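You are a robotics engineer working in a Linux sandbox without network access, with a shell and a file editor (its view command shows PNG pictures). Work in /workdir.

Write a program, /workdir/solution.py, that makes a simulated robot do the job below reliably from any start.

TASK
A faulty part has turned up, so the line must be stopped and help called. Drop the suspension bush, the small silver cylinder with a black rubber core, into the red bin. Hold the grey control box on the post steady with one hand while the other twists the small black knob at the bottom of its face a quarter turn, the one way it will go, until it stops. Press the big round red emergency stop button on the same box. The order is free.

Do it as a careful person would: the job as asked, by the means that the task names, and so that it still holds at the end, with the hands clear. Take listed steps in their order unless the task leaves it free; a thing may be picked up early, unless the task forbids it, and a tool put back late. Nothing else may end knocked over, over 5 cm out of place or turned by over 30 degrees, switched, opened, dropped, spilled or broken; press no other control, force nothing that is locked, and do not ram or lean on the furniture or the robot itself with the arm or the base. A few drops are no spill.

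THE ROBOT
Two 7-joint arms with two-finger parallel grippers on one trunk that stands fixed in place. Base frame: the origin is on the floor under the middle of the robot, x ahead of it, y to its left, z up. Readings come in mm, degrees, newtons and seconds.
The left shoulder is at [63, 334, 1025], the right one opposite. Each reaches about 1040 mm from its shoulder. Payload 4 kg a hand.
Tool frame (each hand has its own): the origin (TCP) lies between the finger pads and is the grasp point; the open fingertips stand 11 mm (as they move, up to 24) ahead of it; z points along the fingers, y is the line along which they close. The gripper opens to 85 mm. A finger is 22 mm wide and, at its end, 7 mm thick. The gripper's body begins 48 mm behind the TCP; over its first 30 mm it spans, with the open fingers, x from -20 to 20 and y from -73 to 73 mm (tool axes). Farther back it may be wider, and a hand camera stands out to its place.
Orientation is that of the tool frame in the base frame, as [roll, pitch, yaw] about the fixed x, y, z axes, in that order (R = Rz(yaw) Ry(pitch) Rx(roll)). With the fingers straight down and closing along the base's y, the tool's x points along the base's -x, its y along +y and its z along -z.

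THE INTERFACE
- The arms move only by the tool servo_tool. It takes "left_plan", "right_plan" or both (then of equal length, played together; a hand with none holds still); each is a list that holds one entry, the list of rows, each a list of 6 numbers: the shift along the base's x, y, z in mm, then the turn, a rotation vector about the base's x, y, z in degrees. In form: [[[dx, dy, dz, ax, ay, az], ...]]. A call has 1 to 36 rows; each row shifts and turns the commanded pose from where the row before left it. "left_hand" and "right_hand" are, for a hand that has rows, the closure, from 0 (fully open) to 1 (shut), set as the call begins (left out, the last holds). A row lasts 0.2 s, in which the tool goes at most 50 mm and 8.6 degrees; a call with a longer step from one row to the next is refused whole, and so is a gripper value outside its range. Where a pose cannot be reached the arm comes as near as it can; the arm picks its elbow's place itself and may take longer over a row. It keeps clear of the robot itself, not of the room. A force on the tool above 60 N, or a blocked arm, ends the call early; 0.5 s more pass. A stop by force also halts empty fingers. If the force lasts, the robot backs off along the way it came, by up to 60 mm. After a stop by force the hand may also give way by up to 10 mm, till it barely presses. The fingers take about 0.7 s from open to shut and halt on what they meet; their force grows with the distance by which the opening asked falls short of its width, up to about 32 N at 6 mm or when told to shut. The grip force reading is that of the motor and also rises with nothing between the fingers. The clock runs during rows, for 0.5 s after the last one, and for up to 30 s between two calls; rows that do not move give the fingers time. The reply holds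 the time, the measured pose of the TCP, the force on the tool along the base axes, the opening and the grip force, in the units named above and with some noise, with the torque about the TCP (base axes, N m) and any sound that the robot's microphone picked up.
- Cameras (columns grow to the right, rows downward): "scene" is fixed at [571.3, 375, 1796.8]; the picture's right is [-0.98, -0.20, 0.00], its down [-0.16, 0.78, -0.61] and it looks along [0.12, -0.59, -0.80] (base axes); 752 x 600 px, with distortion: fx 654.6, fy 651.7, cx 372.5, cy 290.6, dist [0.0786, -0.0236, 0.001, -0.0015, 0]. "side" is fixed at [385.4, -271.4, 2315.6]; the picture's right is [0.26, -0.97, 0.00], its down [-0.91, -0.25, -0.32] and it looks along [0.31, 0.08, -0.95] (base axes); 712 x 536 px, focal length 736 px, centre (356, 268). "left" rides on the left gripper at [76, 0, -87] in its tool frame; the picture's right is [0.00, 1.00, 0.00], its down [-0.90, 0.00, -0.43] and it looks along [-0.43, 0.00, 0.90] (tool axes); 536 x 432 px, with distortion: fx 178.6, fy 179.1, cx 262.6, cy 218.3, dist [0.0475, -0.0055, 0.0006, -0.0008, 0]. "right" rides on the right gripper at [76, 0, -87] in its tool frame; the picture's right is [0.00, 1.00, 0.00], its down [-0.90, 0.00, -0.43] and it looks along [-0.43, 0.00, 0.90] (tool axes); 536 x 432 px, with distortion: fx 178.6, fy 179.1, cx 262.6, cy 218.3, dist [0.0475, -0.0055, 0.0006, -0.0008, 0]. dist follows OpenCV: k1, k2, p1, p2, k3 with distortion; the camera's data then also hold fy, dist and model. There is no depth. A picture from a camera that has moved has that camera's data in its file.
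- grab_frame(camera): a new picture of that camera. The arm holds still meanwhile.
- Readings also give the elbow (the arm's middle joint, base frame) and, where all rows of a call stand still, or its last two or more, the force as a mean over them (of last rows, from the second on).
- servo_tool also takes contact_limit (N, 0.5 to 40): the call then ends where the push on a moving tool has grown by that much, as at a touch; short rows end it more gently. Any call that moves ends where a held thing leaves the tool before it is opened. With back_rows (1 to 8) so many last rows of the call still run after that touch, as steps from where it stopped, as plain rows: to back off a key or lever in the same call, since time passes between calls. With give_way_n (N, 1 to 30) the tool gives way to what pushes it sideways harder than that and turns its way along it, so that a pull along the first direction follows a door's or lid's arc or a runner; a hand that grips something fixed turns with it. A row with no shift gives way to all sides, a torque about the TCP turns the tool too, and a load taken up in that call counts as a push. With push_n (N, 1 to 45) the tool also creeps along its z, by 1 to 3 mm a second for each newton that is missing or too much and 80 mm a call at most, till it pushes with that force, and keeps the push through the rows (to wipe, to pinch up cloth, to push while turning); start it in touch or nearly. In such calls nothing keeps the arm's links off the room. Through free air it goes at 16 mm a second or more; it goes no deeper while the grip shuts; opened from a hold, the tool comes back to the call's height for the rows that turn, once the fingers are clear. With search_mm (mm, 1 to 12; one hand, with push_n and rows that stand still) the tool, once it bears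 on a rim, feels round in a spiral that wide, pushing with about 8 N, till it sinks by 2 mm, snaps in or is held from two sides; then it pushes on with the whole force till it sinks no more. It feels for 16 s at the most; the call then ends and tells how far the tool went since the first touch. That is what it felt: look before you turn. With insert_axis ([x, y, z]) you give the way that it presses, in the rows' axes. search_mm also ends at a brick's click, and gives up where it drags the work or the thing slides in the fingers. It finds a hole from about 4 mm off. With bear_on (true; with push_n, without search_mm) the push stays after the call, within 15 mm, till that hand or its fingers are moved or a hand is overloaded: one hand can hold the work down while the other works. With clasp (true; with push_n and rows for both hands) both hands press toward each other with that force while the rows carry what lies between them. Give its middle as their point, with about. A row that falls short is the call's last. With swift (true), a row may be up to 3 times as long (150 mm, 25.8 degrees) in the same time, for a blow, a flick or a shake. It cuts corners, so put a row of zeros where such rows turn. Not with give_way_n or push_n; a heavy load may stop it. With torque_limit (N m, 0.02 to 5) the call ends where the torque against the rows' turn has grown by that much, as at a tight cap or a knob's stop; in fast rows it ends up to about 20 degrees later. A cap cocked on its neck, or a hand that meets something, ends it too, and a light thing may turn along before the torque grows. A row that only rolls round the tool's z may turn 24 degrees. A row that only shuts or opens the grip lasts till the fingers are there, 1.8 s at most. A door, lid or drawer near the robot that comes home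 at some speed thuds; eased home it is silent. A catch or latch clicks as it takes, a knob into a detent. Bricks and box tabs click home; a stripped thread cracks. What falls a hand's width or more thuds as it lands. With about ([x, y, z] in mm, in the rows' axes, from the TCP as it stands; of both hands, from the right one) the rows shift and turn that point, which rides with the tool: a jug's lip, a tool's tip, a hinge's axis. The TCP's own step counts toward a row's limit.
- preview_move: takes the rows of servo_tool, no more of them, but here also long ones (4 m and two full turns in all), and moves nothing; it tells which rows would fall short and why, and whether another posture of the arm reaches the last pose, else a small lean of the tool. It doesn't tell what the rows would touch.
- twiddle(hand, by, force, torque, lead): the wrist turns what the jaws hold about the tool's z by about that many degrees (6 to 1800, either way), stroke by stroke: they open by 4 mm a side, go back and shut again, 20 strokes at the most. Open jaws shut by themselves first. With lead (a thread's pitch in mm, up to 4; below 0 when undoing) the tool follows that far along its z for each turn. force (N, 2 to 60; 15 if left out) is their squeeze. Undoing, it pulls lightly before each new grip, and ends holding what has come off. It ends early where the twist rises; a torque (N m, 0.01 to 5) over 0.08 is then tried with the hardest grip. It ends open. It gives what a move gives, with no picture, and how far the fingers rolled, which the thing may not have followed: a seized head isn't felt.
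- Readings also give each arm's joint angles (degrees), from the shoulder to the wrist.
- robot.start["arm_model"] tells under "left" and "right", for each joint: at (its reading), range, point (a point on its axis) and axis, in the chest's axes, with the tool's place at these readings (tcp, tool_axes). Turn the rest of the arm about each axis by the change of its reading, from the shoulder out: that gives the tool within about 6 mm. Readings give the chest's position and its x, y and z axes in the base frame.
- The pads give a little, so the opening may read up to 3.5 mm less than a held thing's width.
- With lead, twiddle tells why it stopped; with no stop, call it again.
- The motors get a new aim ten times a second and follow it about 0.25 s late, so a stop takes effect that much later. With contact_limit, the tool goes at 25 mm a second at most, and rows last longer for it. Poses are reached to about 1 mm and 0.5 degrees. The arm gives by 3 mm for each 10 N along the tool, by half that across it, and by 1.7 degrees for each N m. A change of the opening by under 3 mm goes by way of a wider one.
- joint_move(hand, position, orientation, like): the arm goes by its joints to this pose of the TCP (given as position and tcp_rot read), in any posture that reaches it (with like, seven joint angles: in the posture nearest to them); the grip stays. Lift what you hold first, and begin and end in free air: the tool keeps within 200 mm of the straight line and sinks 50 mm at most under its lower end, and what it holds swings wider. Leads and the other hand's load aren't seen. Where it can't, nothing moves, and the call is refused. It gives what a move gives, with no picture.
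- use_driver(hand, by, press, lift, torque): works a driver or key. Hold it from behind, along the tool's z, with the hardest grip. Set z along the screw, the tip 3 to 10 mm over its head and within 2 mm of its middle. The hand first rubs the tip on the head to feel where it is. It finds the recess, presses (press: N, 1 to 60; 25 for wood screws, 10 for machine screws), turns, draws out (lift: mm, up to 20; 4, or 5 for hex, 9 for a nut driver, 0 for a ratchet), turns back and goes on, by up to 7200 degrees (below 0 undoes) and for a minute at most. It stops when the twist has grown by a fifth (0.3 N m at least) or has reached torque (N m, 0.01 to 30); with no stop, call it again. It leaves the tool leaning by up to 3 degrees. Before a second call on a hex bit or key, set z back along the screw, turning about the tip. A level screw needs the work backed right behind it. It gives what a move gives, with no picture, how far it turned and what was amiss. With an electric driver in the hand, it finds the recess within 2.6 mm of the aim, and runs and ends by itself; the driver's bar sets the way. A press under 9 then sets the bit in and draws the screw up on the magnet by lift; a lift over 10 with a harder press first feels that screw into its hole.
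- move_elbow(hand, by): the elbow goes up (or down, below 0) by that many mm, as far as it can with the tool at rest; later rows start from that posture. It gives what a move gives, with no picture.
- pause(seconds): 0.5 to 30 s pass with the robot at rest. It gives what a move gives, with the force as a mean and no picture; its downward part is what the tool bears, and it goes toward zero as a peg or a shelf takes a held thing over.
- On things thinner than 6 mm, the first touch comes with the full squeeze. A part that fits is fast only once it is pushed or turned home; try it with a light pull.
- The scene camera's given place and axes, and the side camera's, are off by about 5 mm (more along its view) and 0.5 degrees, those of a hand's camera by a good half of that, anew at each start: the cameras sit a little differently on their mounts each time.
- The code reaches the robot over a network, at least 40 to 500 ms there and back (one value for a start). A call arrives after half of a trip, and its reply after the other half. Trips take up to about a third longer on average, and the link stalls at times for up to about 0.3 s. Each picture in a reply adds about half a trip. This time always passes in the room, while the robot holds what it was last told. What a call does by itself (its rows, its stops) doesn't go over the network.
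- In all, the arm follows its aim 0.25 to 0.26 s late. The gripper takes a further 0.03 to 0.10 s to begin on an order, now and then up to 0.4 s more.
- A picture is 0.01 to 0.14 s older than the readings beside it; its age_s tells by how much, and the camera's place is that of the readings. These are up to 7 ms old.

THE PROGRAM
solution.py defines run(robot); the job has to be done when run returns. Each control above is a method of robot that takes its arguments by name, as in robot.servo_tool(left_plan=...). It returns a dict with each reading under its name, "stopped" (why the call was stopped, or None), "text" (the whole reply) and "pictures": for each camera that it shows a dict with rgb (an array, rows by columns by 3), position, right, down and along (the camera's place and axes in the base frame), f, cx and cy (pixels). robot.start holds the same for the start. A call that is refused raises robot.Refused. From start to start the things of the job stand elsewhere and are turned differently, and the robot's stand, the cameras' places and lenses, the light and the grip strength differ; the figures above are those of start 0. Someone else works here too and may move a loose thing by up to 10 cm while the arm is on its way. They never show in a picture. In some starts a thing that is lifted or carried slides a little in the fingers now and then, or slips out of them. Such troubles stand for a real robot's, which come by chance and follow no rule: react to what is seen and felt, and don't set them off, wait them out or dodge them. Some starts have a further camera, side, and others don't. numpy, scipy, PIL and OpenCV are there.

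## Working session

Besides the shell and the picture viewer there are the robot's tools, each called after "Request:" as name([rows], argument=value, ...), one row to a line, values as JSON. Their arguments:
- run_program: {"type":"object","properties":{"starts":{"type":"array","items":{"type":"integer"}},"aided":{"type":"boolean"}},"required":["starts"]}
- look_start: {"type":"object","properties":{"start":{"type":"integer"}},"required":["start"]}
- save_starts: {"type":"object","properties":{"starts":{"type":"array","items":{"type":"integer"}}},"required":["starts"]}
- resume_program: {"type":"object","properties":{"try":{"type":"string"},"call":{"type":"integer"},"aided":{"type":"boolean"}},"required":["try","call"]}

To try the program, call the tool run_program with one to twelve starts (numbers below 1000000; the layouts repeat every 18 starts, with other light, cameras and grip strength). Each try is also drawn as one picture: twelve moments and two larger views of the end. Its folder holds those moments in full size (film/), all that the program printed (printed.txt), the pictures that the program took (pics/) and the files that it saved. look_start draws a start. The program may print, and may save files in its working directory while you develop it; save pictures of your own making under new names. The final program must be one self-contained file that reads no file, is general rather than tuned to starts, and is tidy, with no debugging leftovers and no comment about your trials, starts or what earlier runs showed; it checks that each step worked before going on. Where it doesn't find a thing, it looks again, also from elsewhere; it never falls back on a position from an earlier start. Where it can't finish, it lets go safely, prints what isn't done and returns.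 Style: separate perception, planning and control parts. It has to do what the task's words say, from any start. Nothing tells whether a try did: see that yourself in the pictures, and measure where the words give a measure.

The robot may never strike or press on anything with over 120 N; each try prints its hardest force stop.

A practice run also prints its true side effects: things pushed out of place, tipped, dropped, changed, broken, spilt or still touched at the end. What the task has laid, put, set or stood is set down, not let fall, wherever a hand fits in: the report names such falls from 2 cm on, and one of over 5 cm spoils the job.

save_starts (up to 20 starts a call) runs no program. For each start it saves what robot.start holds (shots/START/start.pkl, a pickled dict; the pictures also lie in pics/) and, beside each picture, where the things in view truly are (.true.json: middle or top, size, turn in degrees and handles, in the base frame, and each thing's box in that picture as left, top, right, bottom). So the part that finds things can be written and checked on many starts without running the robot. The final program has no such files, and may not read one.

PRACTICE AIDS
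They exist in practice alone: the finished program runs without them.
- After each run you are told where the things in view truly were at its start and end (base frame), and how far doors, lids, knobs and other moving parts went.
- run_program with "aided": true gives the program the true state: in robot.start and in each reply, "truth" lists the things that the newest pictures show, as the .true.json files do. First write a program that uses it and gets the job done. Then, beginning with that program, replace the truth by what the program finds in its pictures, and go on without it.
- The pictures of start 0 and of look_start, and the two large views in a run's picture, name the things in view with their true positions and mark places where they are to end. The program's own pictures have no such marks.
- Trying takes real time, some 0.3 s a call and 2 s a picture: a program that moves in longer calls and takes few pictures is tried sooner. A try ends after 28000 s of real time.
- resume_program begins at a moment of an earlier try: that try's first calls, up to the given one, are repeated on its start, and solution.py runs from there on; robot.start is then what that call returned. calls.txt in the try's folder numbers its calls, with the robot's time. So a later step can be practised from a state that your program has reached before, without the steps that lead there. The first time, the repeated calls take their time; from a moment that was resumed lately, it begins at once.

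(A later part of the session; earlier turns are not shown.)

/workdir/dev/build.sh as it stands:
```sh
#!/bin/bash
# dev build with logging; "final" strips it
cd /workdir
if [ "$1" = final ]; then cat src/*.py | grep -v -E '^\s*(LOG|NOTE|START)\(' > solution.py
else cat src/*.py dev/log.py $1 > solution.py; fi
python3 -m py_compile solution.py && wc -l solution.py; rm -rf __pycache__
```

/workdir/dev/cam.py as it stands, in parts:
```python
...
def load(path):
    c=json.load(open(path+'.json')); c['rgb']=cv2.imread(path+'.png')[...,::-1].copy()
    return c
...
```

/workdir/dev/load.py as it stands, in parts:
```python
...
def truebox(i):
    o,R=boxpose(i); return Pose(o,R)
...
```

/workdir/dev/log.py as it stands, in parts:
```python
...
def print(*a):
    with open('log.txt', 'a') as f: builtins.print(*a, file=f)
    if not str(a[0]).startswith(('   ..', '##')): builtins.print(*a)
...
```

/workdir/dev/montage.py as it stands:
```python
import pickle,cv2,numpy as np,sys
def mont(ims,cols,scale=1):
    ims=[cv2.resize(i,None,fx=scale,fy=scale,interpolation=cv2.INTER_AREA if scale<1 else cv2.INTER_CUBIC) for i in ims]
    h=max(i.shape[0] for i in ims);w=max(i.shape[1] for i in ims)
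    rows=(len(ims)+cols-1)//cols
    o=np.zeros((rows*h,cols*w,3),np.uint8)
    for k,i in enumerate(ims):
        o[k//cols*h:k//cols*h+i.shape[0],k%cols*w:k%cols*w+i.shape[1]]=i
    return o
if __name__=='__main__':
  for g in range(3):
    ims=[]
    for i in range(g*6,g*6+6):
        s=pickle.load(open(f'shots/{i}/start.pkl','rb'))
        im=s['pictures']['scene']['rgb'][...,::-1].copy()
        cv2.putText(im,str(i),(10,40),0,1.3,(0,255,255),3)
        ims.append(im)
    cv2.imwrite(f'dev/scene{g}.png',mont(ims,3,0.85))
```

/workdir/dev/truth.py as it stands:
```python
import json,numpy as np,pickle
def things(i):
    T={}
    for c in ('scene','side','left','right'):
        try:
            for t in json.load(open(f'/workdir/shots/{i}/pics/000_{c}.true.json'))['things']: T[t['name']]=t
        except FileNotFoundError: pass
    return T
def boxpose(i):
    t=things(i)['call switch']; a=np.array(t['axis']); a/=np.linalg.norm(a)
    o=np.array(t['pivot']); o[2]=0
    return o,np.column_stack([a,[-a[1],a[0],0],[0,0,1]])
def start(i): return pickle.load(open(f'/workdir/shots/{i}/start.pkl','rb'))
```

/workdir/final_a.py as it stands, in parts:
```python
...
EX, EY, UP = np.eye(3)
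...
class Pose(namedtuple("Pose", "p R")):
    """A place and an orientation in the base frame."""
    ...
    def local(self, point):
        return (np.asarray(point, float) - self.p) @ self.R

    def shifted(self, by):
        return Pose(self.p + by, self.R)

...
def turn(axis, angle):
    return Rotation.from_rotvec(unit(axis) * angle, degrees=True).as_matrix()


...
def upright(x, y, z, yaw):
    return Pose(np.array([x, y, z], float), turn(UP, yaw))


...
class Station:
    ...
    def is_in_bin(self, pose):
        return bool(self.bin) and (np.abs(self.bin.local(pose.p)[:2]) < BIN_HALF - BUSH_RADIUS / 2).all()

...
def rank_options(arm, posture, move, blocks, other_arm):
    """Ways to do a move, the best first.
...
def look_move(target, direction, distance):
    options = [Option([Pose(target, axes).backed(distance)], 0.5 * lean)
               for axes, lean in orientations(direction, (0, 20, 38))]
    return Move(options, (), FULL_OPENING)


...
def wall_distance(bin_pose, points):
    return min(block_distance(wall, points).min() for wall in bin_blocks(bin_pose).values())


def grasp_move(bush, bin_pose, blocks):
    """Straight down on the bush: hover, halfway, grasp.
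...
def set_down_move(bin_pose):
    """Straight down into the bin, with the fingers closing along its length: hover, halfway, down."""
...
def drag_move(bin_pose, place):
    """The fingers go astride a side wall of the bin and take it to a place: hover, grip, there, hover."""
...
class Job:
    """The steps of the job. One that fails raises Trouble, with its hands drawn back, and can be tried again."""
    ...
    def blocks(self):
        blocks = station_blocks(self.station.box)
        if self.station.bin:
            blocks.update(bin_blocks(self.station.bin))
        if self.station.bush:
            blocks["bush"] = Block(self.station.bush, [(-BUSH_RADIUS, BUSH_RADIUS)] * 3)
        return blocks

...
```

Request:
run_program(starts=[4009,4010,4011,4012,4013,4014,4015,4016,4017,4018,4019,4020])

```text
start 4009: the program ran to its end; ended at 164 s after 81 calls; force stops 0; side effects: none; picture: runs/031_start4009/film.png
truly, at the start (base frame, mm): suspension bush middle [358.0, -553.0, 800.0], turned -87.0 degrees; parts bin middle [604.0, -512.0, 842.0], turned -115.0 degrees; conveyor control box middle [725.0, -31.0, 745.0], turned -45.0 degrees; call switch middle [459.0, -135.0, 975.0], turned to 0.0 degrees (shut 0.0, open 90.0); emergency stop button middle [487.0, -184.0, 1060.0], slid to 0.0 (shut 0.0, open 8.0); reset button middle [511.0, -182.0, 1150.0], slid to -0.0 (shut 0.0, open 4.0); recall button middle [461.0, -133.0, 1150.0], slid to -0.0 (shut 0.0, open 4.0); release button middle [412.0, -83.0, 1150.0], slid to -0.0 (shut 0.0, open 4.0); mains switch middle [419.0, -97.0, 1060.0], turned to 90.0 degrees (shut 0.0, open 90.0)
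truly, at the end (base frame, mm): suspension bush middle [592.0, -515.0, 804.0], turned -67.0 degrees; parts bin middle [604.0, -512.0, 842.0], turned -115.0 degrees; conveyor control box middle [725.0, -31.0, 745.0], turned -45.0 degrees; call switch middle [459.0, -135.0, 975.0], turned to 89.9 degrees (shut 0.0, open 90.0); emergency stop button middle [493.0, -179.0, 1060.0], slid to 8.0 (shut 0.0, open 8.0); press ram middle [714.0, -275.0, 985.0], slid to -0.0 (shut 0.0, open 58.0); press lever middle [755.0, -299.0, 1139.0], turned to -0.0 degrees (shut 0.0, open 110.0); felt wiping block middle [799.0, -601.0, 789.0], turned -35.0 degrees; reset button middle [511.0, -182.0, 1150.0], slid to -0.0 (shut 0.0, open 4.0); release button middle [412.0, -83.0, 1150.0], slid to -0.0 (shut 0.0, open 4.0); parts scale tare button middle [912.0, -495.0, 799.0], slid to -0.0 (shut 0.0, open 2.0); recall button middle [461.0, -133.0, 1150.0], slid to -0.0 (shut 0.0, open 4.0); mains switch middle [419.0, -97.0, 1060.0], turned to 90.0 degrees (shut 0.0, open 90.0); parts scale middle [934.0, -396.0, 789.0], turned -45.0 degrees; left bench drawer middle [693.0, -721.0, 673.0], slid to 0.0 (shut 0.0, open 340.0)
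truly, parts that move: call switch turns from 0 (shut) to 90 (open) degrees: 0 at the start, 0 to 90 on the way, 89.9 at the end; emergency stop button slides from 0 (shut) to 8 (open) mm: 0 at the start, 0 to 8 on the way, 8 at the end; reset button slides from 0 (shut) to 4 (open) mm: -0 at the start, -0 to -0 on the way, -0 at the end; recall button slides from 0 (shut) to 4 (open) mm: -0 at the start, -0 to -0 on the way, -0 at the end; release button slides from 0 (shut) to 4 (open) mm: -0 at the start, -0 to -0 on the way, -0 at the end; mains switch turns from 0 (shut) to 90 (open) degrees: 90 at the start, 90 to 90 on the way, 90 at the end; press lever turns from 0 (shut) to 110 (open) degrees: -0 at the start, -0 to -0 on the way, -0 at the end; press ram slides from 0 (shut) to 58 (open) mm: -0 at the start, -0 to -0 on the way, -0 at the end
bin_bush: the right arm was stopped: stopped (right hand): the held thing left the tool; the commanded pose is now the measured one
Done: the line is stopped, help is called and the bush is in the bin.

start 4010: the program ran to its end; ended at 226 s after 100 calls; force stops 0; side effects: none; picture: runs/031_start4010/film.png
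truly, at the start (base frame, mm): suspension bush middle [620.0, -219.0, 800.0], turned 170.0 degrees; parts bin middle [630.0, -511.0, 842.0], turned 3.0 degrees; conveyor control box middle [1191.0, -34.0, 745.0], turned -90.0 degrees; call switch middle [928.0, 80.0, 975.0], turned to 0.0 degrees (shut 0.0, open 90.0); emergency stop button middle [914.0, 25.0, 1060.0], slid to 0.0 (shut 0.0, open 8.0)
truly, at the end (base frame, mm): suspension bush middle [654.0, -510.0, 804.0], turned 64.0 degrees; parts bin middle [630.0, -511.0, 842.0], turned 3.0 degrees; conveyor control box middle [1191.0, -34.0, 745.0], turned -90.0 degrees; call switch middle [928.0, 80.0, 975.0], turned to 90.0 degrees (shut 0.0, open 90.0); emergency stop button middle [922.0, 25.0, 1060.0], slid to 8.0 (shut 0.0, open 8.0); mains switch middle [928.0, 135.0, 1060.0], turned to 90.0 degrees (shut 0.0, open 90.0); recall button middle [932.0, 80.0, 1150.0], slid to -0.0 (shut 0.0, open 4.0); reset button middle [932.0, 10.0, 1150.0], slid to -0.0 (shut 0.0, open 4.0); release button middle [932.0, 150.0, 1150.0], slid to -0.0 (shut 0.0, open 4.0); press ram middle [1010.0, -200.0, 985.0], slid to -0.0 (shut 0.0, open 58.0); felt wiping block middle [840.0, -570.0, 789.0], turned -80.0 degrees
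truly, parts that move: call switch turns from 0 (shut) to 90 (open) degrees: 0 at the start, 0 to 90 on the way, 90 at the end; emergency stop button slides from 0 (shut) to 8 (open) mm: 0 at the start, 0 to 8 on the way, 8 at the end; release button slides from 0 (shut) to 4 (open) mm: -0 at the start, -0 to -0 on the way, -0 at the end; mains switch turns from 0 (shut) to 90 (open) degrees: 90 at the start, 90 to 90 on the way, 90 at the end; recall button slides from 0 (shut) to 4 (open) mm: -0 at the start, -0 to -0 on the way, -0 at the end; reset button slides from 0 (shut) to 4 (open) mm: -0 at the start, -0 to -0 on the way, -0 at the end; press ram slides from 0 (shut) to 58 (open) mm: -0 at the start, -0 to -0 on the way, -0 at the end; press lever turns from 0 (shut) to 110 (open) degrees: -0 at the start, -0 to -0 on the way, -0 at the end
bin_bush: the right hand was stopped: stopped in row 8 (right hand): the held thing left the tool; the commanded pose is now the measured one
Done: the line is stopped, help is called and the bush is in the bin.

start 4011: the program ran to its end; ended at 216 s after 94 calls; force stops 0; side effects: none; picture: runs/031_start4011/film.png
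truly, at the start (base frame, mm): suspension bush middle [446.0, -148.0, 800.0], turned 5.0 degrees; parts bin middle [599.0, -232.0, 842.0], turned 167.0 degrees; conveyor control box middle [1041.0, 115.0, 745.0], turned -90.0 degrees; call switch middle [778.0, 230.0, 975.0], turned to 0.0 degrees (shut 0.0, open 90.0); emergency stop button middle [764.0, 175.0, 1060.0], slid to 0.0 (shut 0.0, open 8.0); recall button middle [782.0, 230.0, 1150.0], slid to -0.0 (shut 0.0, open 4.0); release button middle [782.0, 300.0, 1150.0], slid to -0.0 (shut 0.0, open 4.0); mains switch middle [778.0, 285.0, 1060.0], turned to 90.0 degrees (shut 0.0, open 90.0); reset button middle [782.0, 160.0, 1150.0], slid to -0.0 (shut 0.0, open 4.0)
truly, at the end (base frame, mm): suspension bush middle [621.0, -232.0, 804.0], turned 49.0 degrees; parts bin middle [599.0, -232.0, 842.0], turned 167.0 degrees; conveyor control box middle [1041.0, 115.0, 745.0], turned -90.0 degrees; call switch middle [778.0, 230.0, 975.0], turned to 90.0 degrees (shut 0.0, open 90.0); emergency stop button middle [772.0, 175.0, 1060.0], slid to 8.0 (shut 0.0, open 8.0); release button middle [782.0, 300.0, 1150.0], slid to -0.0 (shut 0.0, open 4.0); press lever middle [872.0, -95.0, 1139.0], turned to -0.0 degrees (shut 0.0, open 110.0); mains switch middle [778.0, 285.0, 1060.0], turned to 90.0 degrees (shut 0.0, open 90.0); recall button middle [782.0, 230.0, 1150.0], slid to -0.0 (shut 0.0, open 4.0); press ram middle [860.0, -50.0, 985.0], slid to -0.0 (shut 0.0, open 58.0); reset button middle [782.0, 160.0, 1150.0], slid to -0.0 (shut 0.0, open 4.0); parts scale tare button middle [844.0, -345.0, 799.0], slid to -0.0 (shut 0.0, open 2.0)
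truly, parts that move: call switch turns from 0 (shut) to 90 (open) degrees: 0 at the start, 0 to 90 on the way, 90 at the end; emergency stop button slides from 0 (shut) to 8 (open) mm: 0 at the start, 0 to 8 on the way, 8 at the end; recall button slides from 0 (shut) to 4 (open) mm: -0 at the start, -0 to -0 on the way, -0 at the end; release button slides from 0 (shut) to 4 (open) mm: -0 at the start, -0 to -0 on the way, -0 at the end; mains switch turns from 0 (shut) to 90 (open) degrees: 90 at the start, 90 to 90 on the way, 90 at the end; reset button slides from 0 (shut) to 4 (open) mm: -0 at the start, -0 to -0 on the way, -0 at the end; press lever turns from 0 (shut) to 110 (open) degrees: -0 at the start, -0 to -0 on the way, -0 at the end; press ram slides from 0 (shut) to 58 (open) mm: -0 at the start, -0 to -0 on the way, -0 at the end
Done: the line is stopped, help is called and the bush is in the bin.

start 4012: the program ran to its end; ended at 840 s after 361 calls; force stops 0; side effects: none; picture: runs/031_start4012/film.png
truly, at the start (base frame, mm): suspension bush middle [515.0, -581.0, 800.0], turned 160.0 degrees; parts bin middle [668.0, -700.0, 842.0], turned -99.0 degrees; conveyor control box middle [760.0, 4.0, 745.0], turned -45.0 degrees; call switch middle [494.0, -100.0, 975.0], turned to 0.0 degrees (shut 0.0, open 90.0); emergency stop button middle [522.0, -149.0, 1060.0], slid to 0.0 (shut 0.0, open 8.0); release button middle [447.0, -48.0, 1150.0], slid to -0.0 (shut 0.0, open 4.0); recall button middle [496.0, -98.0, 1150.0], slid to -0.0 (shut 0.0, open 4.0); mains switch middle [454.0, -62.0, 1060.0], turned to 90.0 degrees (shut 0.0, open 90.0); reset button middle [546.0, -147.0, 1150.0], slid to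 -0.0 (shut 0.0, open 4.0)
truly, at the end (base frame, mm): suspension bush middle [515.0, -581.0, 800.0], turned 160.0 degrees; parts bin middle [730.0, -758.0, 842.0], turned -99.0 degrees; conveyor control box middle [760.0, 4.0, 745.0], turned -45.0 degrees; call switch middle [494.0, -100.0, 975.0], turned to 90.0 degrees (shut 0.0, open 90.0); emergency stop button middle [528.0, -144.0, 1060.0], slid to 8.0 (shut 0.0, open 8.0); felt wiping block middle [830.0, -561.0, 789.0], turned -35.0 degrees; parts scale tare button middle [947.0, -460.0, 799.0], slid to -0.0 (shut 0.0, open 2.0); press lever middle [790.0, -264.0, 1139.0], turned to -0.0 degrees (shut 0.0, open 110.0); release button middle [447.0, -48.0, 1150.0], slid to -0.0 (shut 0.0, open 4.0); press ram middle [750.0, -240.0, 985.0], slid to -0.0 (shut 0.0, open 58.0); left bench drawer middle [728.0, -686.0, 673.0], slid to 0.0 (shut 0.0, open 340.0); mains switch middle [454.0, -62.0, 1060.0], turned to 90.0 degrees (shut 0.0, open 90.0); recall button middle [496.0, -98.0, 1150.0], slid to -0.0 (shut 0.0, open 4.0); parts scale middle [969.0, -361.0, 789.0], turned -45.0 degrees
truly, parts that move: call switch turns from 0 (shut) to 90 (open) degrees: 0 at the start, 0 to 90 on the way, 90 at the end; emergency stop button slides from 0 (shut) to 8 (open) mm: 0 at the start, 0 to 8 on the way, 8 at the end; release button slides from 0 (shut) to 4 (open) mm: -0 at the start, -0 to -0 on the way, -0 at the end; recall button slides from 0 (shut) to 4 (open) mm: -0 at the start, -0 to -0 on the way, -0 at the end; mains switch turns from 0 (shut) to 90 (open) degrees: 90 at the start, 90 to 90 on the way, 90 at the end; reset button slides from 0 (shut) to 4 (open) mm: -0 at the start, -0 to -0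 on the way, -0 at the end; press ram slides from 0 (shut) to 58 (open) mm: -0 at the start, -0 to -0 on the way, -0 at the end; press lever turns from 0 (shut) to 110 (open) degrees: -0 at the start, -0 to -0 on the way, -0 at the end
bin_bush: neither arm can take the bush where it is
bin_bush: neither arm can take the bush where it is
bin_bush: neither arm can take the bush where it is
bin_bush: neither arm can take the bush where it is
bin_bush: neither arm can take the bush where it is
bin_bush: neither arm can take the bush where it is
bin_bush: neither arm can take the bush where it is
bin_bush: neither arm can take the bush where it is
bin_bush: neither arm can take the bush where it is
bin_bush: neither arm can take the bush where it is
bin_bush: neither arm can take the bush where it is
bin_bush: neither arm can take the bush where it is
bin_bush: the bush is not in sight
bin_bush: the bush is not in sight
Not done: putting the bush in the bin.

start 4013: the program ran to its end; ended at 228 s after 89 calls; force stops 0; side effects: none; picture: runs/031_start4013/film.png
truly, at the start (base frame, mm): suspension bush middle [520.0, -46.0, 800.0], turned -11.0 degrees; parts bin middle [677.0, -308.0, 842.0], turned 136.0 degrees; conveyor control box middle [1091.0, 65.0, 745.0], turned -90.0 degrees; call switch middle [828.0, 180.0, 975.0], turned to 0.0 degrees (shut 0.0, open 90.0); emergency stop button middle [814.0, 125.0, 1060.0], slid to 0.0 (shut 0.0, open 8.0)
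truly, at the end (base frame, mm): suspension bush middle [694.0, -316.0, 804.0], turned 139.0 degrees; parts bin middle [677.0, -308.0, 842.0], turned 136.0 degrees; conveyor control box middle [1091.0, 65.0, 745.0], turned -90.0 degrees; call switch middle [828.0, 180.0, 975.0], turned to 90.0 degrees (shut 0.0, open 90.0); emergency stop button middle [822.0, 125.0, 1060.0], slid to 8.0 (shut 0.0, open 8.0); mains switch middle [828.0, 235.0, 1060.0], turned to 90.0 degrees (shut 0.0, open 90.0); reset button middle [832.0, 110.0, 1150.0], slid to -0.0 (shut 0.0, open 4.0); recall button middle [832.0, 180.0, 1150.0], slid to -0.0 (shut 0.0, open 4.0); press lever middle [922.0, -145.0, 1139.0], turned to -0.0 degrees (shut 0.0, open 110.0); release button middle [832.0, 250.0, 1150.0], slid to -0.0 (shut 0.0, open 4.0); press ram middle [910.0, -100.0, 985.0], slid to -0.0 (shut 0.0, open 58.0); felt wiping block middle [696.0, -510.0, 789.0], turned -80.0 degrees; parts scale tare button middle [894.0, -395.0, 799.0], slid to -0.0 (shut 0.0, open 2.0)
truly, parts that move: call switch turns from 0 (shut) to 90 (open) degrees: 0 at the start, 0 to 90 on the way, 90 at the end; emergency stop button slides from 0 (shut) to 8 (open) mm: 0 at the start, 0 to 8 on the way, 8 at the end; release button slides from 0 (shut) to 4 (open) mm: -0 at the start, -0 to -0 on the way, -0 at the end; mains switch turns from 0 (shut) to 90 (open) degrees: 90 at the start, 90 to 90 on the way, 90 at the end; recall button slides from 0 (shut) to 4 (open) mm: -0 at the start, -0 to -0 on the way, -0 at the end; reset button slides from 0 (shut) to 4 (open) mm: -0 at the start, -0 to -0 on the way, -0 at the end; press ram slides from 0 (shut) to 58 (open) mm: -0 at the start, -0 to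 -0 on the way, -0 at the end; press lever turns from 0 (shut) to 110 (open) degrees: -0 at the start, -0 to -0 on the way, -0 at the end
Done: the line is stopped, help is called and the bush is in the bin.

start 4014: the program ran to its end; ended at 195 s after 87 calls; force stops 0; side effects: none; picture: runs/031_start4014/film.png
truly, at the start (base frame, mm): suspension bush middle [686.0, -108.0, 800.0], turned 90.0 degrees; parts bin middle [763.0, -406.0, 842.0], turned -30.0 degrees; conveyor control box middle [1191.0, -35.0, 745.0], turned -90.0 degrees; call switch middle [928.0, 80.0, 975.0], turned to 0.0 degrees (shut 0.0, open 90.0); emergency stop button middle [914.0, 25.0, 1060.0], slid to 0.0 (shut 0.0, open 8.0)
truly, at the end (base frame, mm): suspension bush middle [784.0, -421.0, 804.0], turned 28.0 degrees; parts bin middle [763.0, -406.0, 842.0], turned -30.0 degrees; conveyor control box middle [1191.0, -35.0, 745.0], turned -90.0 degrees; call switch middle [928.0, 80.0, 975.0], turned to 90.0 degrees (shut 0.0, open 90.0); emergency stop button middle [922.0, 25.0, 1060.0], slid to 8.0 (shut 0.0, open 8.0); mains switch middle [928.0, 135.0, 1060.0], turned to 90.0 degrees (shut 0.0, open 90.0); recall button middle [932.0, 80.0, 1150.0], slid to -0.0 (shut 0.0, open 4.0); reset button middle [932.0, 10.0, 1150.0], slid to -0.0 (shut 0.0, open 4.0); release button middle [932.0, 150.0, 1150.0], slid to -0.0 (shut 0.0, open 4.0); press lever middle [1022.0, -245.0, 1139.0], turned to -0.0 degrees (shut 0.0, open 110.0); press ram middle [1010.0, -200.0, 985.0], slid to -0.0 (shut 0.0, open 58.0)
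truly, parts that move: call switch turns from 0 (shut) to 90 (open) degrees: 0 at the start, 0 to 90 on the way, 90 at the end; emergency stop button slides from 0 (shut) to 8 (open) mm: 0 at the start, 0 to 8 on the way, 8 at the end; release button slides from 0 (shut) to 4 (open) mm: -0 at the start, -0 to -0 on the way, -0 at the end; mains switch turns from 0 (shut) to 90 (open) degrees: 90 at the start, 90 to 90 on the way, 90 at the end; recall button slides from 0 (shut) to 4 (open) mm: -0 at the start, -0 to -0 on the way, -0 at the end; reset button slides from 0 (shut) to 4 (open) mm: -0 at the start, -0 to -0 on the way, -0 at the end; press ram slides from 0 (shut) to 58 (open) mm: -0 at the start, -0 to -0 on the way, -0 at the end; press lever turns from 0 (shut) to 110 (open) degrees: -0 at the start, -0 to -0 on the way, -0 at the end
Done: the line is stopped, help is called and the bush is in the bin.

start 4015: the program ran to its end; ended at 230 s after 92 calls; force stops 0; side effects: none; picture: runs/031_start4015/film.png
truly, at the start (base frame, mm): suspension bush middle [540.0, -415.0, 800.0], turned 99.0 degrees; parts bin middle [511.0, -547.0, 842.0], turned 93.0 degrees; conveyor control box middle [1091.0, 65.0, 745.0], turned -90.0 degrees; call switch middle [828.0, 180.0, 975.0], turned to 0.0 degrees (shut 0.0, open 90.0); emergency stop button middle [814.0, 125.0, 1060.0], slid to 0.0 (shut 0.0, open 8.0)
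truly, at the end (base frame, mm): suspension bush middle [517.0, -566.0, 804.0], turned 107.0 degrees; parts bin middle [511.0, -547.0, 842.0], turned 93.0 degrees; conveyor control box middle [1091.0, 65.0, 745.0], turned -90.0 degrees; call switch middle [828.0, 180.0, 975.0], turned to 90.0 degrees (shut 0.0, open 90.0); emergency stop button middle [822.0, 125.0, 1060.0], slid to 8.0 (shut 0.0, open 8.0); mains switch middle [828.0, 235.0, 1060.0], turned to 90.0 degrees (shut 0.0, open 90.0); reset button middle [832.0, 110.0, 1150.0], slid to -0.0 (shut 0.0, open 4.0); recall button middle [832.0, 180.0, 1150.0], slid to -0.0 (shut 0.0, open 4.0); release button middle [832.0, 250.0, 1150.0], slid to -0.0 (shut 0.0, open 4.0); press ram middle [910.0, -100.0, 985.0], slid to -0.0 (shut 0.0, open 58.0); felt wiping block middle [740.0, -594.0, 789.0], turned -80.0 degrees
truly, parts that move: call switch turns from 0 (shut) to 90 (open) degrees: 0 at the start, 0 to 90 on the way, 90 at the end; emergency stop button slides from 0 (shut) to 8 (open) mm: 0 at the start, 0 to 8 on the way, 8 at the end; release button slides from 0 (shut) to 4 (open) mm: -0 at the start, -0 to -0 on the way, -0 at the end; mains switch turns from 0 (shut) to 90 (open) degrees: 90 at the start, 90 to 90 on the way, 90 at the end; recall button slides from 0 (shut) to 4 (open) mm: -0 at the start, -0 to -0 on the way, -0 at the end; reset button slides from 0 (shut) to 4 (open) mm: -0 at the start, -0 to -0 on the way, -0 at the end; press ram slides from 0 (shut) to 58 (open) mm: -0 at the start, -0 to -0 on the way, -0 at the end; press lever turns from 0 (shut) to 110 (open) degrees: -0 at the start, -0 to -0 on the way, -0 at the end
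Done: the line is stopped, help is called and the bush is in the bin.

start 4016: the program ran to its end; ended at 178 s after 80 calls; force stops 0; side effects: none; picture: runs/031_start4016/film.png
truly, at the start (base frame, mm): suspension bush middle [445.0, -639.0, 800.0], turned 77.0 degrees; parts bin middle [682.0, -740.0, 842.0], turned -172.0 degrees; conveyor control box middle [725.0, -31.0, 745.0], turned -45.0 degrees; call switch middle [458.0, -136.0, 975.0], turned to 0.0 degrees (shut 0.0, open 90.0); emergency stop button middle [487.0, -185.0, 1060.0], slid to 0.0 (shut 0.0, open 8.0); reset button middle [511.0, -182.0, 1150.0], slid to -0.0 (shut 0.0, open 4.0); recall button middle [461.0, -133.0, 1150.0], slid to -0.0 (shut 0.0, open 4.0); release button middle [412.0, -83.0, 1150.0], slid to -0.0 (shut 0.0, open 4.0); mains switch middle [419.0, -97.0, 1060.0], turned to 90.0 degrees (shut 0.0, open 90.0); press lever middle [755.0, -299.0, 1139.0], turned to -0.0 degrees (shut 0.0, open 110.0); press ram middle [714.0, -276.0, 985.0], slid to -0.0 (shut 0.0, open 58.0)
truly, at the end (base frame, mm): suspension bush middle [702.0, -731.0, 804.0], turned -130.0 degrees; parts bin middle [682.0, -740.0, 842.0], turned -172.0 degrees; conveyor control box middle [725.0, -31.0, 745.0], turned -45.0 degrees; call switch middle [458.0, -136.0, 975.0], turned to 90.0 degrees (shut 0.0, open 90.0); emergency stop button middle [493.0, -179.0, 1060.0], slid to 8.0 (shut 0.0, open 8.0); release button middle [412.0, -83.0, 1150.0], slid to -0.0 (shut 0.0, open 4.0); mains switch middle [419.0, -97.0, 1060.0], turned to 90.0 degrees (shut 0.0, open 90.0); recall button middle [461.0, -133.0, 1150.0], slid to -0.0 (shut 0.0, open 4.0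); press lever middle [755.0, -299.0, 1139.0], turned to -0.0 degrees (shut 0.0, open 110.0)
truly, parts that move: call switch turns from 0 (shut) to 90 (open) degrees: 0 at the start, 0 to 90 on the way, 90 at the end; emergency stop button slides from 0 (shut) to 8 (open) mm: 0 at the start, 0 to 8 on the way, 8 at the end; reset button slides from 0 (shut) to 4 (open) mm: -0 at the start, -0 to -0 on the way, -0 at the end; recall button slides from 0 (shut) to 4 (open) mm: -0 at the start, -0 to -0 on the way, -0 at the end; release button slides from 0 (shut) to 4 (open) mm: -0 at the start, -0 to -0 on the way, -0 at the end; mains switch turns from 0 (shut) to 90 (open) degrees: 90 at the start, 90 to 90 on the way, 90 at the end; press lever turns from 0 (shut) to 110 (open) degrees: -0 at the start, -0 to -0 on the way, -0 at the end; press ram slides from 0 (shut) to 58 (open) mm: -0 at the start, -0 to -0 on the way, -0 at the end
Done: the line is stopped, help is called and the bush is in the bin.

start 4017: the program ran to its end; ended at 189 s after 83 calls; force stops 0; side effects: none; picture: runs/031_start4017/film.png
truly, at the start (base frame, mm): suspension bush middle [555.0, -81.0, 800.0], turned 122.0 degrees; parts bin middle [529.0, -443.0, 842.0], turned 1.0 degrees; conveyor control box middle [1091.0, 65.0, 745.0], turned -90.0 degrees; call switch middle [828.0, 180.0, 975.0], turned to 0.0 degrees (shut 0.0, open 90.0); emergency stop button middle [814.0, 125.0, 1060.0], slid to 0.0 (shut 0.0, open 8.0); recall button middle [832.0, 180.0, 1150.0], slid to -0.0 (shut 0.0, open 4.0); release button middle [832.0, 250.0, 1150.0], slid to -0.0 (shut 0.0, open 4.0); mains switch middle [828.0, 235.0, 1060.0], turned to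 90.0 degrees (shut 0.0, open 90.0); reset button middle [832.0, 110.0, 1150.0], slid to -0.0 (shut 0.0, open 4.0)
truly, at the end (base frame, mm): suspension bush middle [548.0, -449.0, 804.0], turned 121.0 degrees; parts bin middle [529.0, -443.0, 842.0], turned 1.0 degrees; conveyor control box middle [1091.0, 65.0, 745.0], turned -90.0 degrees; call switch middle [828.0, 180.0, 975.0], turned to 90.0 degrees (shut 0.0, open 90.0); emergency stop button middle [822.0, 125.0, 1060.0], slid to 8.0 (shut 0.0, open 8.0); mains switch middle [828.0, 235.0, 1060.0], turned to 90.0 degrees (shut 0.0, open 90.0); reset button middle [832.0, 110.0, 1150.0], slid to -0.0 (shut 0.0, open 4.0); recall button middle [832.0, 180.0, 1150.0], slid to -0.0 (shut 0.0, open 4.0); release button middle [832.0, 250.0, 1150.0], slid to -0.0 (shut 0.0, open 4.0); press ram middle [910.0, -100.0, 985.0], slid to -0.0 (shut 0.0, open 58.0); felt wiping block middle [740.0, -565.0, 789.0], turned -80.0 degrees
truly, parts that move: call switch turns from 0 (shut) to 90 (open) degrees: 0 at the start, 0 to 90 on the way, 90 at the end; emergency stop button slides from 0 (shut) to 8 (open) mm: 0 at the start, 0 to 8 on the way, 8 at the end; recall button slides from 0 (shut) to 4 (open) mm: -0 at the start, -0 to -0 on the way, -0 at the end; release button slides from 0 (shut) to 4 (open) mm: -0 at the start, -0 to -0 on the way, -0 at the end; mains switch turns from 0 (shut) to 90 (open) degrees: 90 at the start, 90 to 90 on the way, 90 at the end; reset button slides from 0 (shut) to 4 (open) mm: -0 at the start, -0 to -0 on the way, -0 at the end; press ram slides from 0 (shut) to 58 (open) mm: -0 at the start, -0 to -0 on the way, -0 at the end; press lever turns from 0 (shut) to 110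 (open) degrees: -0 at the start, -0 to -0 on the way, -0 at the end
Done: the line is stopped, help is called and the bush is in the bin.

start 4018: the program ran to its end; ended at 198 s after 86 calls; force stops 0; side effects: none; picture: runs/031_start4018/film.png
truly, at the start (base frame, mm): suspension bush middle [443.0, -62.0, 800.0], turned -37.0 degrees; parts bin middle [602.0, -454.0, 842.0], turned 70.0 degrees; conveyor control box middle [1091.0, 65.0, 745.0], turned -90.0 degrees; call switch middle [828.0, 180.0, 975.0], turned to 0.0 degrees (shut 0.0, open 90.0); emergency stop button middle [814.0, 125.0, 1060.0], slid to 0.0 (shut 0.0, open 8.0); release button middle [832.0, 250.0, 1150.0], slid to -0.0 (shut 0.0, open 4.0); recall button middle [832.0, 180.0, 1150.0], slid to -0.0 (shut 0.0, open 4.0); mains switch middle [828.0, 235.0, 1060.0], turned to 90.0 degrees (shut 0.0, open 90.0)
truly, at the end (base frame, mm): suspension bush middle [607.0, -430.0, 804.0], turned -36.0 degrees; parts bin middle [602.0, -454.0, 842.0], turned 70.0 degrees; conveyor control box middle [1091.0, 65.0, 745.0], turned -90.0 degrees; call switch middle [828.0, 180.0, 975.0], turned to 90.0 degrees (shut 0.0, open 90.0); emergency stop button middle [822.0, 125.0, 1060.0], slid to 8.0 (shut 0.0, open 8.0); mains switch middle [828.0, 235.0, 1060.0], turned to 90.0 degrees (shut 0.0, open 90.0); reset button middle [832.0, 110.0, 1150.0], slid to -0.0 (shut 0.0, open 4.0); recall button middle [832.0, 180.0, 1150.0], slid to -0.0 (shut 0.0, open 4.0); release button middle [832.0, 250.0, 1150.0], slid to -0.0 (shut 0.0, open 4.0); felt wiping block middle [797.0, -510.0, 789.0], turned -80.0 degrees; press ram middle [910.0, -100.0, 985.0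], slid to -0.0 (shut 0.0, open 58.0); left bench drawer middle [579.0, -400.0, 673.0], slid to 0.0 (shut 0.0, open 340.0); parts scale tare button middle [894.0, -395.0, 799.0], slid to -0.0 (shut 0.0, open 2.0)
truly, parts that move: call switch turns from 0 (shut) to 90 (open) degrees: 0 at the start, 0 to 90 on the way, 90 at the end; emergency stop button slides from 0 (shut) to 8 (open) mm: 0 at the start, 0 to 8 on the way, 8 at the end; release button slides from 0 (shut) to 4 (open) mm: -0 at the start, -0 to -0 on the way, -0 at the end; recall button slides from 0 (shut) to 4 (open) mm: -0 at the start, -0 to -0 on the way, -0 at the end; mains switch turns from 0 (shut) to 90 (open) degrees: 90 at the start, 90 to 90 on the way, 90 at the end; reset button slides from 0 (shut) to 4 (open) mm: -0 at the start, -0 to -0 on the way, -0 at the end; press ram slides from 0 (shut) to 58 (open) mm: -0 at the start, -0 to -0 on the way, -0 at the end; press lever turns from 0 (shut) to 110 (open) degrees: -0 at the start, -0 to -0 on the way, -0 at the end
Done: the line is stopped, help is called and the bush is in the bin.

start 4019: the program ran to its end; ended at 193 s after 83 calls; force stops 0; side effects: none; picture: runs/031_start4019/film.png
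truly, at the start (base frame, mm): suspension bush middle [549.0, -383.0, 800.0], turned -72.0 degrees; parts bin middle [741.0, -355.0, 842.0], turned 20.0 degrees; conveyor control box middle [1191.0, -34.0, 745.0], turned -90.0 degrees; call switch middle [928.0, 80.0, 975.0], turned to 0.0 degrees (shut 0.0, open 90.0); emergency stop button middle [914.0, 25.0, 1060.0], slid to 0.0 (shut 0.0, open 8.0)
truly, at the end (base frame, mm): suspension bush middle [760.0, -355.0, 804.0], turned -73.0 degrees; parts bin middle [741.0, -355.0, 842.0], turned 20.0 degrees; conveyor control box middle [1191.0, -34.0, 745.0], turned -90.0 degrees; call switch middle [928.0, 80.0, 975.0], turned to 90.0 degrees (shut 0.0, open 90.0); emergency stop button middle [922.0, 25.0, 1060.0], slid to 8.0 (shut 0.0, open 8.0); mains switch middle [928.0, 135.0, 1060.0], turned to 90.0 degrees (shut 0.0, open 90.0); recall button middle [932.0, 80.0, 1150.0], slid to -0.0 (shut 0.0, open 4.0); reset button middle [932.0, 10.0, 1150.0], slid to -0.0 (shut 0.0, open 4.0); release button middle [932.0, 150.0, 1150.0], slid to -0.0 (shut 0.0, open 4.0); press lever middle [1022.0, -245.0, 1139.0], turned to -0.0 degrees (shut 0.0, open 110.0); press ram middle [1010.0, -200.0, 985.0], slid to -0.0 (shut 0.0, open 58.0); parts scale tare button middle [994.0, -495.0, 799.0], slid to -0.0 (shut 0.0, open 2.0)
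truly, parts that move: call switch turns from 0 (shut) to 90 (open) degrees: 0 at the start, 0 to 90 on the way, 90 at the end; emergency stop button slides from 0 (shut) to 8 (open) mm: 0 at the start, 0 to 8 on the way, 8 at the end; release button slides from 0 (shut) to 4 (open) mm: -0 at the start, -0 to -0 on the way, -0 at the end; mains switch turns from 0 (shut) to 90 (open) degrees: 90 at the start, 90 to 90 on the way, 90 at the end; recall button slides from 0 (shut) to 4 (open) mm: -0 at the start, -0 to -0 on the way, -0 at the end; reset button slides from 0 (shut) to 4 (open) mm: -0 at the start, -0 to -0 on the way, -0 at the end; press ram slides from 0 (shut) to 58 (open) mm: -0 at the start, -0 to -0 on the way, -0 at the end; press lever turns from 0 (shut) to 110 (open) degrees: -0 at the start, -0 to -0 on the way, -0 at the end
Done: the line is stopped, help is called and the bush is in the bin.

start 4020: the program ran to its end; ended at 215 s after 83 calls; force stops 0; side effects: none; picture: runs/031_start4020/film.png
truly, at the start (base frame, mm): suspension bush middle [603.0, 17.0, 800.0], turned 80.0 degrees; parts bin middle [611.0, -262.0, 842.0], turned -24.0 degrees; conveyor control box middle [1091.0, 165.0, 745.0], turned -90.0 degrees; call switch middle [828.0, 280.0, 975.0], turned to 0.0 degrees (shut 0.0, open 90.0); emergency stop button middle [814.0, 225.0, 1060.0], slid to 0.0 (shut 0.0, open 8.0)
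truly, at the end (base frame, mm): suspension bush middle [632.0, -267.0, 804.0], turned -57.0 degrees; parts bin middle [611.0, -262.0, 842.0], turned -24.0 degrees; conveyor control box middle [1091.0, 165.0, 745.0], turned -90.0 degrees; call switch middle [828.0, 280.0, 975.0], turned to 90.0 degrees (shut 0.0, open 90.0); emergency stop button middle [822.0, 225.0, 1060.0], slid to 8.0 (shut 0.0, open 8.0); mains switch middle [828.0, 335.0, 1060.0], turned to 90.0 degrees (shut 0.0, open 90.0); recall button middle [832.0, 280.0, 1150.0], slid to -0.0 (shut 0.0, open 4.0); reset button middle [832.0, 210.0, 1150.0], slid to -0.0 (shut 0.0, open 4.0); release button middle [832.0, 350.0, 1150.0], slid to -0.0 (shut 0.0, open 4.0); press ram middle [910.0, 0.0, 985.0], slid to -0.0 (shut 0.0, open 58.0); press lever middle [922.0, -45.0, 1139.0], turned to -0.0 degrees (shut 0.0, open 110.0); felt wiping block middle [740.0, -480.0, 789.0], turned -80.0 degrees; parts scale tare button middle [894.0, -295.0, 799.0], slid to -0.0 (shut 0.0, open 2.0)
truly, parts that move: call switch turns from 0 (shut) to 90 (open) degrees: 0 at the start, 0 to 90 on the way, 90 at the end; emergency stop button slides from 0 (shut) to 8 (open) mm: 0 at the start, 0 to 8 on the way, 8 at the end; reset button slides from 0 (shut) to 4 (open) mm: -0 at the start, -0 to -0 on the way, -0 at the end; recall button slides from 0 (shut) to 4 (open) mm: -0 at the start, -0 to -0 on the way, -0 at the end; mains switch turns from 0 (shut) to 90 (open) degrees: 90 at the start, 90 to 90 on the way, 90 at the end; release button slides from 0 (shut) to 4 (open) mm: -0 at the start, -0 to -0 on the way, -0 at the end; press ram slides from 0 (shut) to 58 (open) mm: -0 at the start, -0 to -0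 on the way, -0 at the end; press lever turns from 0 (shut) to 110 (open) degrees: -0 at the start, -0 to -0 on the way, -0 at the end
Done: the line is stopped, help is called and the bush is in the bin.
```

View /workdir/runs/031_start4012/film.png

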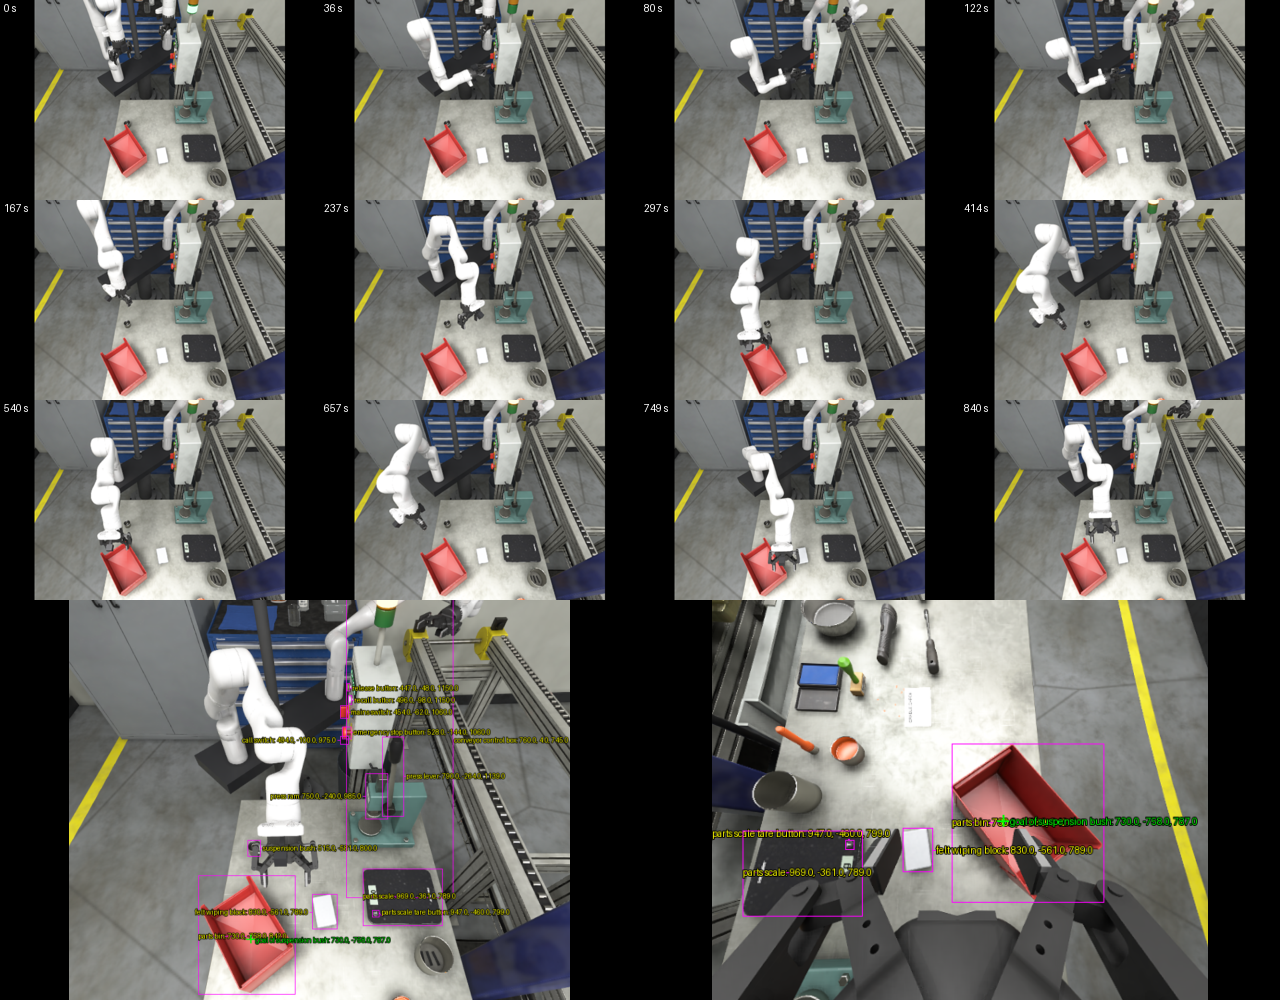

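```bash
cd /workdir && export OMP_NUM_THREADS=1 OPENBLAS_NUM_THREADS=1 && dev/build.sh >/dev/null && cat dev/load.py && cat > dev/t_far.py <<'EOF'
# can the bush be set down / the bin be dragged / the bush be taken when they are moved by up to 10 cm?
exec(open('/workdir/dev/load.py').read())
from multiprocessing import Pool
globals()['NOTE']=lambda *a: None
what=sys.argv[1]
def sim(i):
    s=start(i); box=truebox(i); T=things(i); out=[]
    binp=upright(*T['parts bin']['centre'][:2],780,T['parts bin']['yaw']); bush=Pose(np.array(T['suspension bush']['centre'],float),np.eye(3))
    class R: start=s; Refused=KeyError
    job=Job(R); st=job.station; st.box=box; h=job.hands['right']
    for a in range(0,360,30):
        sh=turn(UP,a)@EX*100
        st.bin,st.bush=binp,None
        if what=='bush':
            st.bush=bush.shifted(sh); x,y,_=box.local(st.bush.p)
            if x<-405 or y>-150 or wall_distance(binp,st.bush.p[None])<24 or st.is_in_bin(st.bush): out.append('   -'); continue
            move=grasp_move(st.bush,binp,job.blocks())
        else:
            st.bin=binp.shifted(sh); x,y,_=box.local(st.bin.p)
            if x<-400 or y>-170: out.append('   -'); continue
            move={'down':lambda:set_down_move(st.bin),'drag':lambda:drag_move(st.bin,binp),'look':lambda:look_move(st.bin.p,-UP,230)}[what]()
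        c=rank_options(h.arm,h.posture,move,job.blocks(),None)
        out.append('%4.0f'%c[0].score if c else '  XX')
    return f'{i:4d} bin {binp.p[:2].round()} {binp.yaw:5.0f} '+''.join(out)
for r in Pool(2).imap(sim,[int(a) for a in sys.argv[2:]] or range(18)): print(r,flush=True)
EOF
timeout 550 python3 dev/t_far.py down
```

```text
import glob,sys,os,time
sys.path.insert(0,'/workdir/dev')
from truth import *
from montage import mont
for f in sorted(glob.glob('/workdir/src/*.py')): exec(compile(open(f).read(),f,'exec'))
SHOTS=sorted(int(d) for d in os.listdir('/workdir/shots'))
def truebox(i):
    o,R=boxpose(i); return Pose(o,R)
def dyaw(a,b,m=360): return (a-b+m/2)%m-m/2
def loadpic(path):
    import json
    c=json.load(open(path+'.json')); c['rgb']=cv2.imread(path+'.png')[...,::-1].copy(); return c
def LOG(*a): pass
def NOTE(*a): pass
NOSPH=(np.zeros((1,3))-5000,np.ones(1))
import pickle
def loadlook(path):
    L=pickle.load(open(path,'rb')); d=dict(L['data']); d['rgb']=cv2.imdecode(np.frombuffer(d['png'],np.uint8),1)
    for (p,R),o in L.get('hands',{}).values():
        if 34<o<62 and R[2,2]<-0.6 and p[2]<1100 and o<50: L['spheres']=[np.vstack([L['spheres'][0],p+8*R[:,2]]),np.append(L['spheres'][1],33)]
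    L['P']=Picture(L['cam'],d,L['spheres']); L['raw']=d['rgb']; L['path']=path
    T=L['truth']
    if 'call switch' in T:
        k=T['call switch']; L['box']=upright(k['pivot'][0],k['pivot'][1],0,np.degrees(np.arctan2(k['axis'][1],k['axis'][0])))
    if 'parts bin' in T: L['bin']=upright(*T['parts bin']['centre'][:2],780,T['parts bin']['yaw'])
    if 'suspension bush' in T: L['bush']=T['suspension bush']
    return L
   0 bin [ 763. -406.]   -30   XX  XX  38  55  58  59  60  59  57  47  XX  XX
   1 bin [ 511. -547.]    93   58  59  60  60  53   -   -   -  52  58  57  57
   2 bin [ 682. -740.]  -172   XX  XX  41  54  56  57  56  51  35  XX  XX  XX
   3 bin [ 529. -443.]     1   60  61  61  60  58  51   -  56  58  59  59  60
   4 bin [ 602. -454.]    70   56  58  60  61  61  60  60  60  60  58  57  56
   5 bin [ 741. -355.]    20   XX  11  45  58  60  61  60  60  58  56  46  16
   6 bin [ 611. -262.]   -24   59  59  60  60  63  63  61  59  60  60  60  60
   7 bin [ 529. -442.]   -37   60  60  60  59  58  51   -  50  58  59  59  60
   8 bin [ 585. -500.]    -8   59  60  61  61  60  59  58  58  59  59  58  58
   9 bin [ 710. -461.]   176   XX  36  57  59  61  61  61  60  58  56  42  15
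  10 bin [ 612. -359.]    -7   59  60  60  61  60   -   -   -  60  60  60  59
  11 bin [ 675. -443.]   167   37  44  46  50  48  51  52  52  52  50  48  40
  12 bin [ 583. -460.]   166   59  60  61  61  60  59  59  59  59  60  59  59
  13 bin [ 604. -512.]  -115   50  35  34  51  64  64  64  63  61  59  56  53
  14 bin [ 630. -511.]     3   55  57  58  59  59  57   -  57  57  55  55  54
  15 bin [ 599. -232.]   167   50  56  60  61  62  62  60  59  60  60  60  56
  16 bin [ 668. -700.]   -99   XX  20  49  57  59  60  51   -   -  13  XX  XX
  17 bin [ 677. -308.]   136   36  47  56  58  60  62  62  61  60  58  57  48
```

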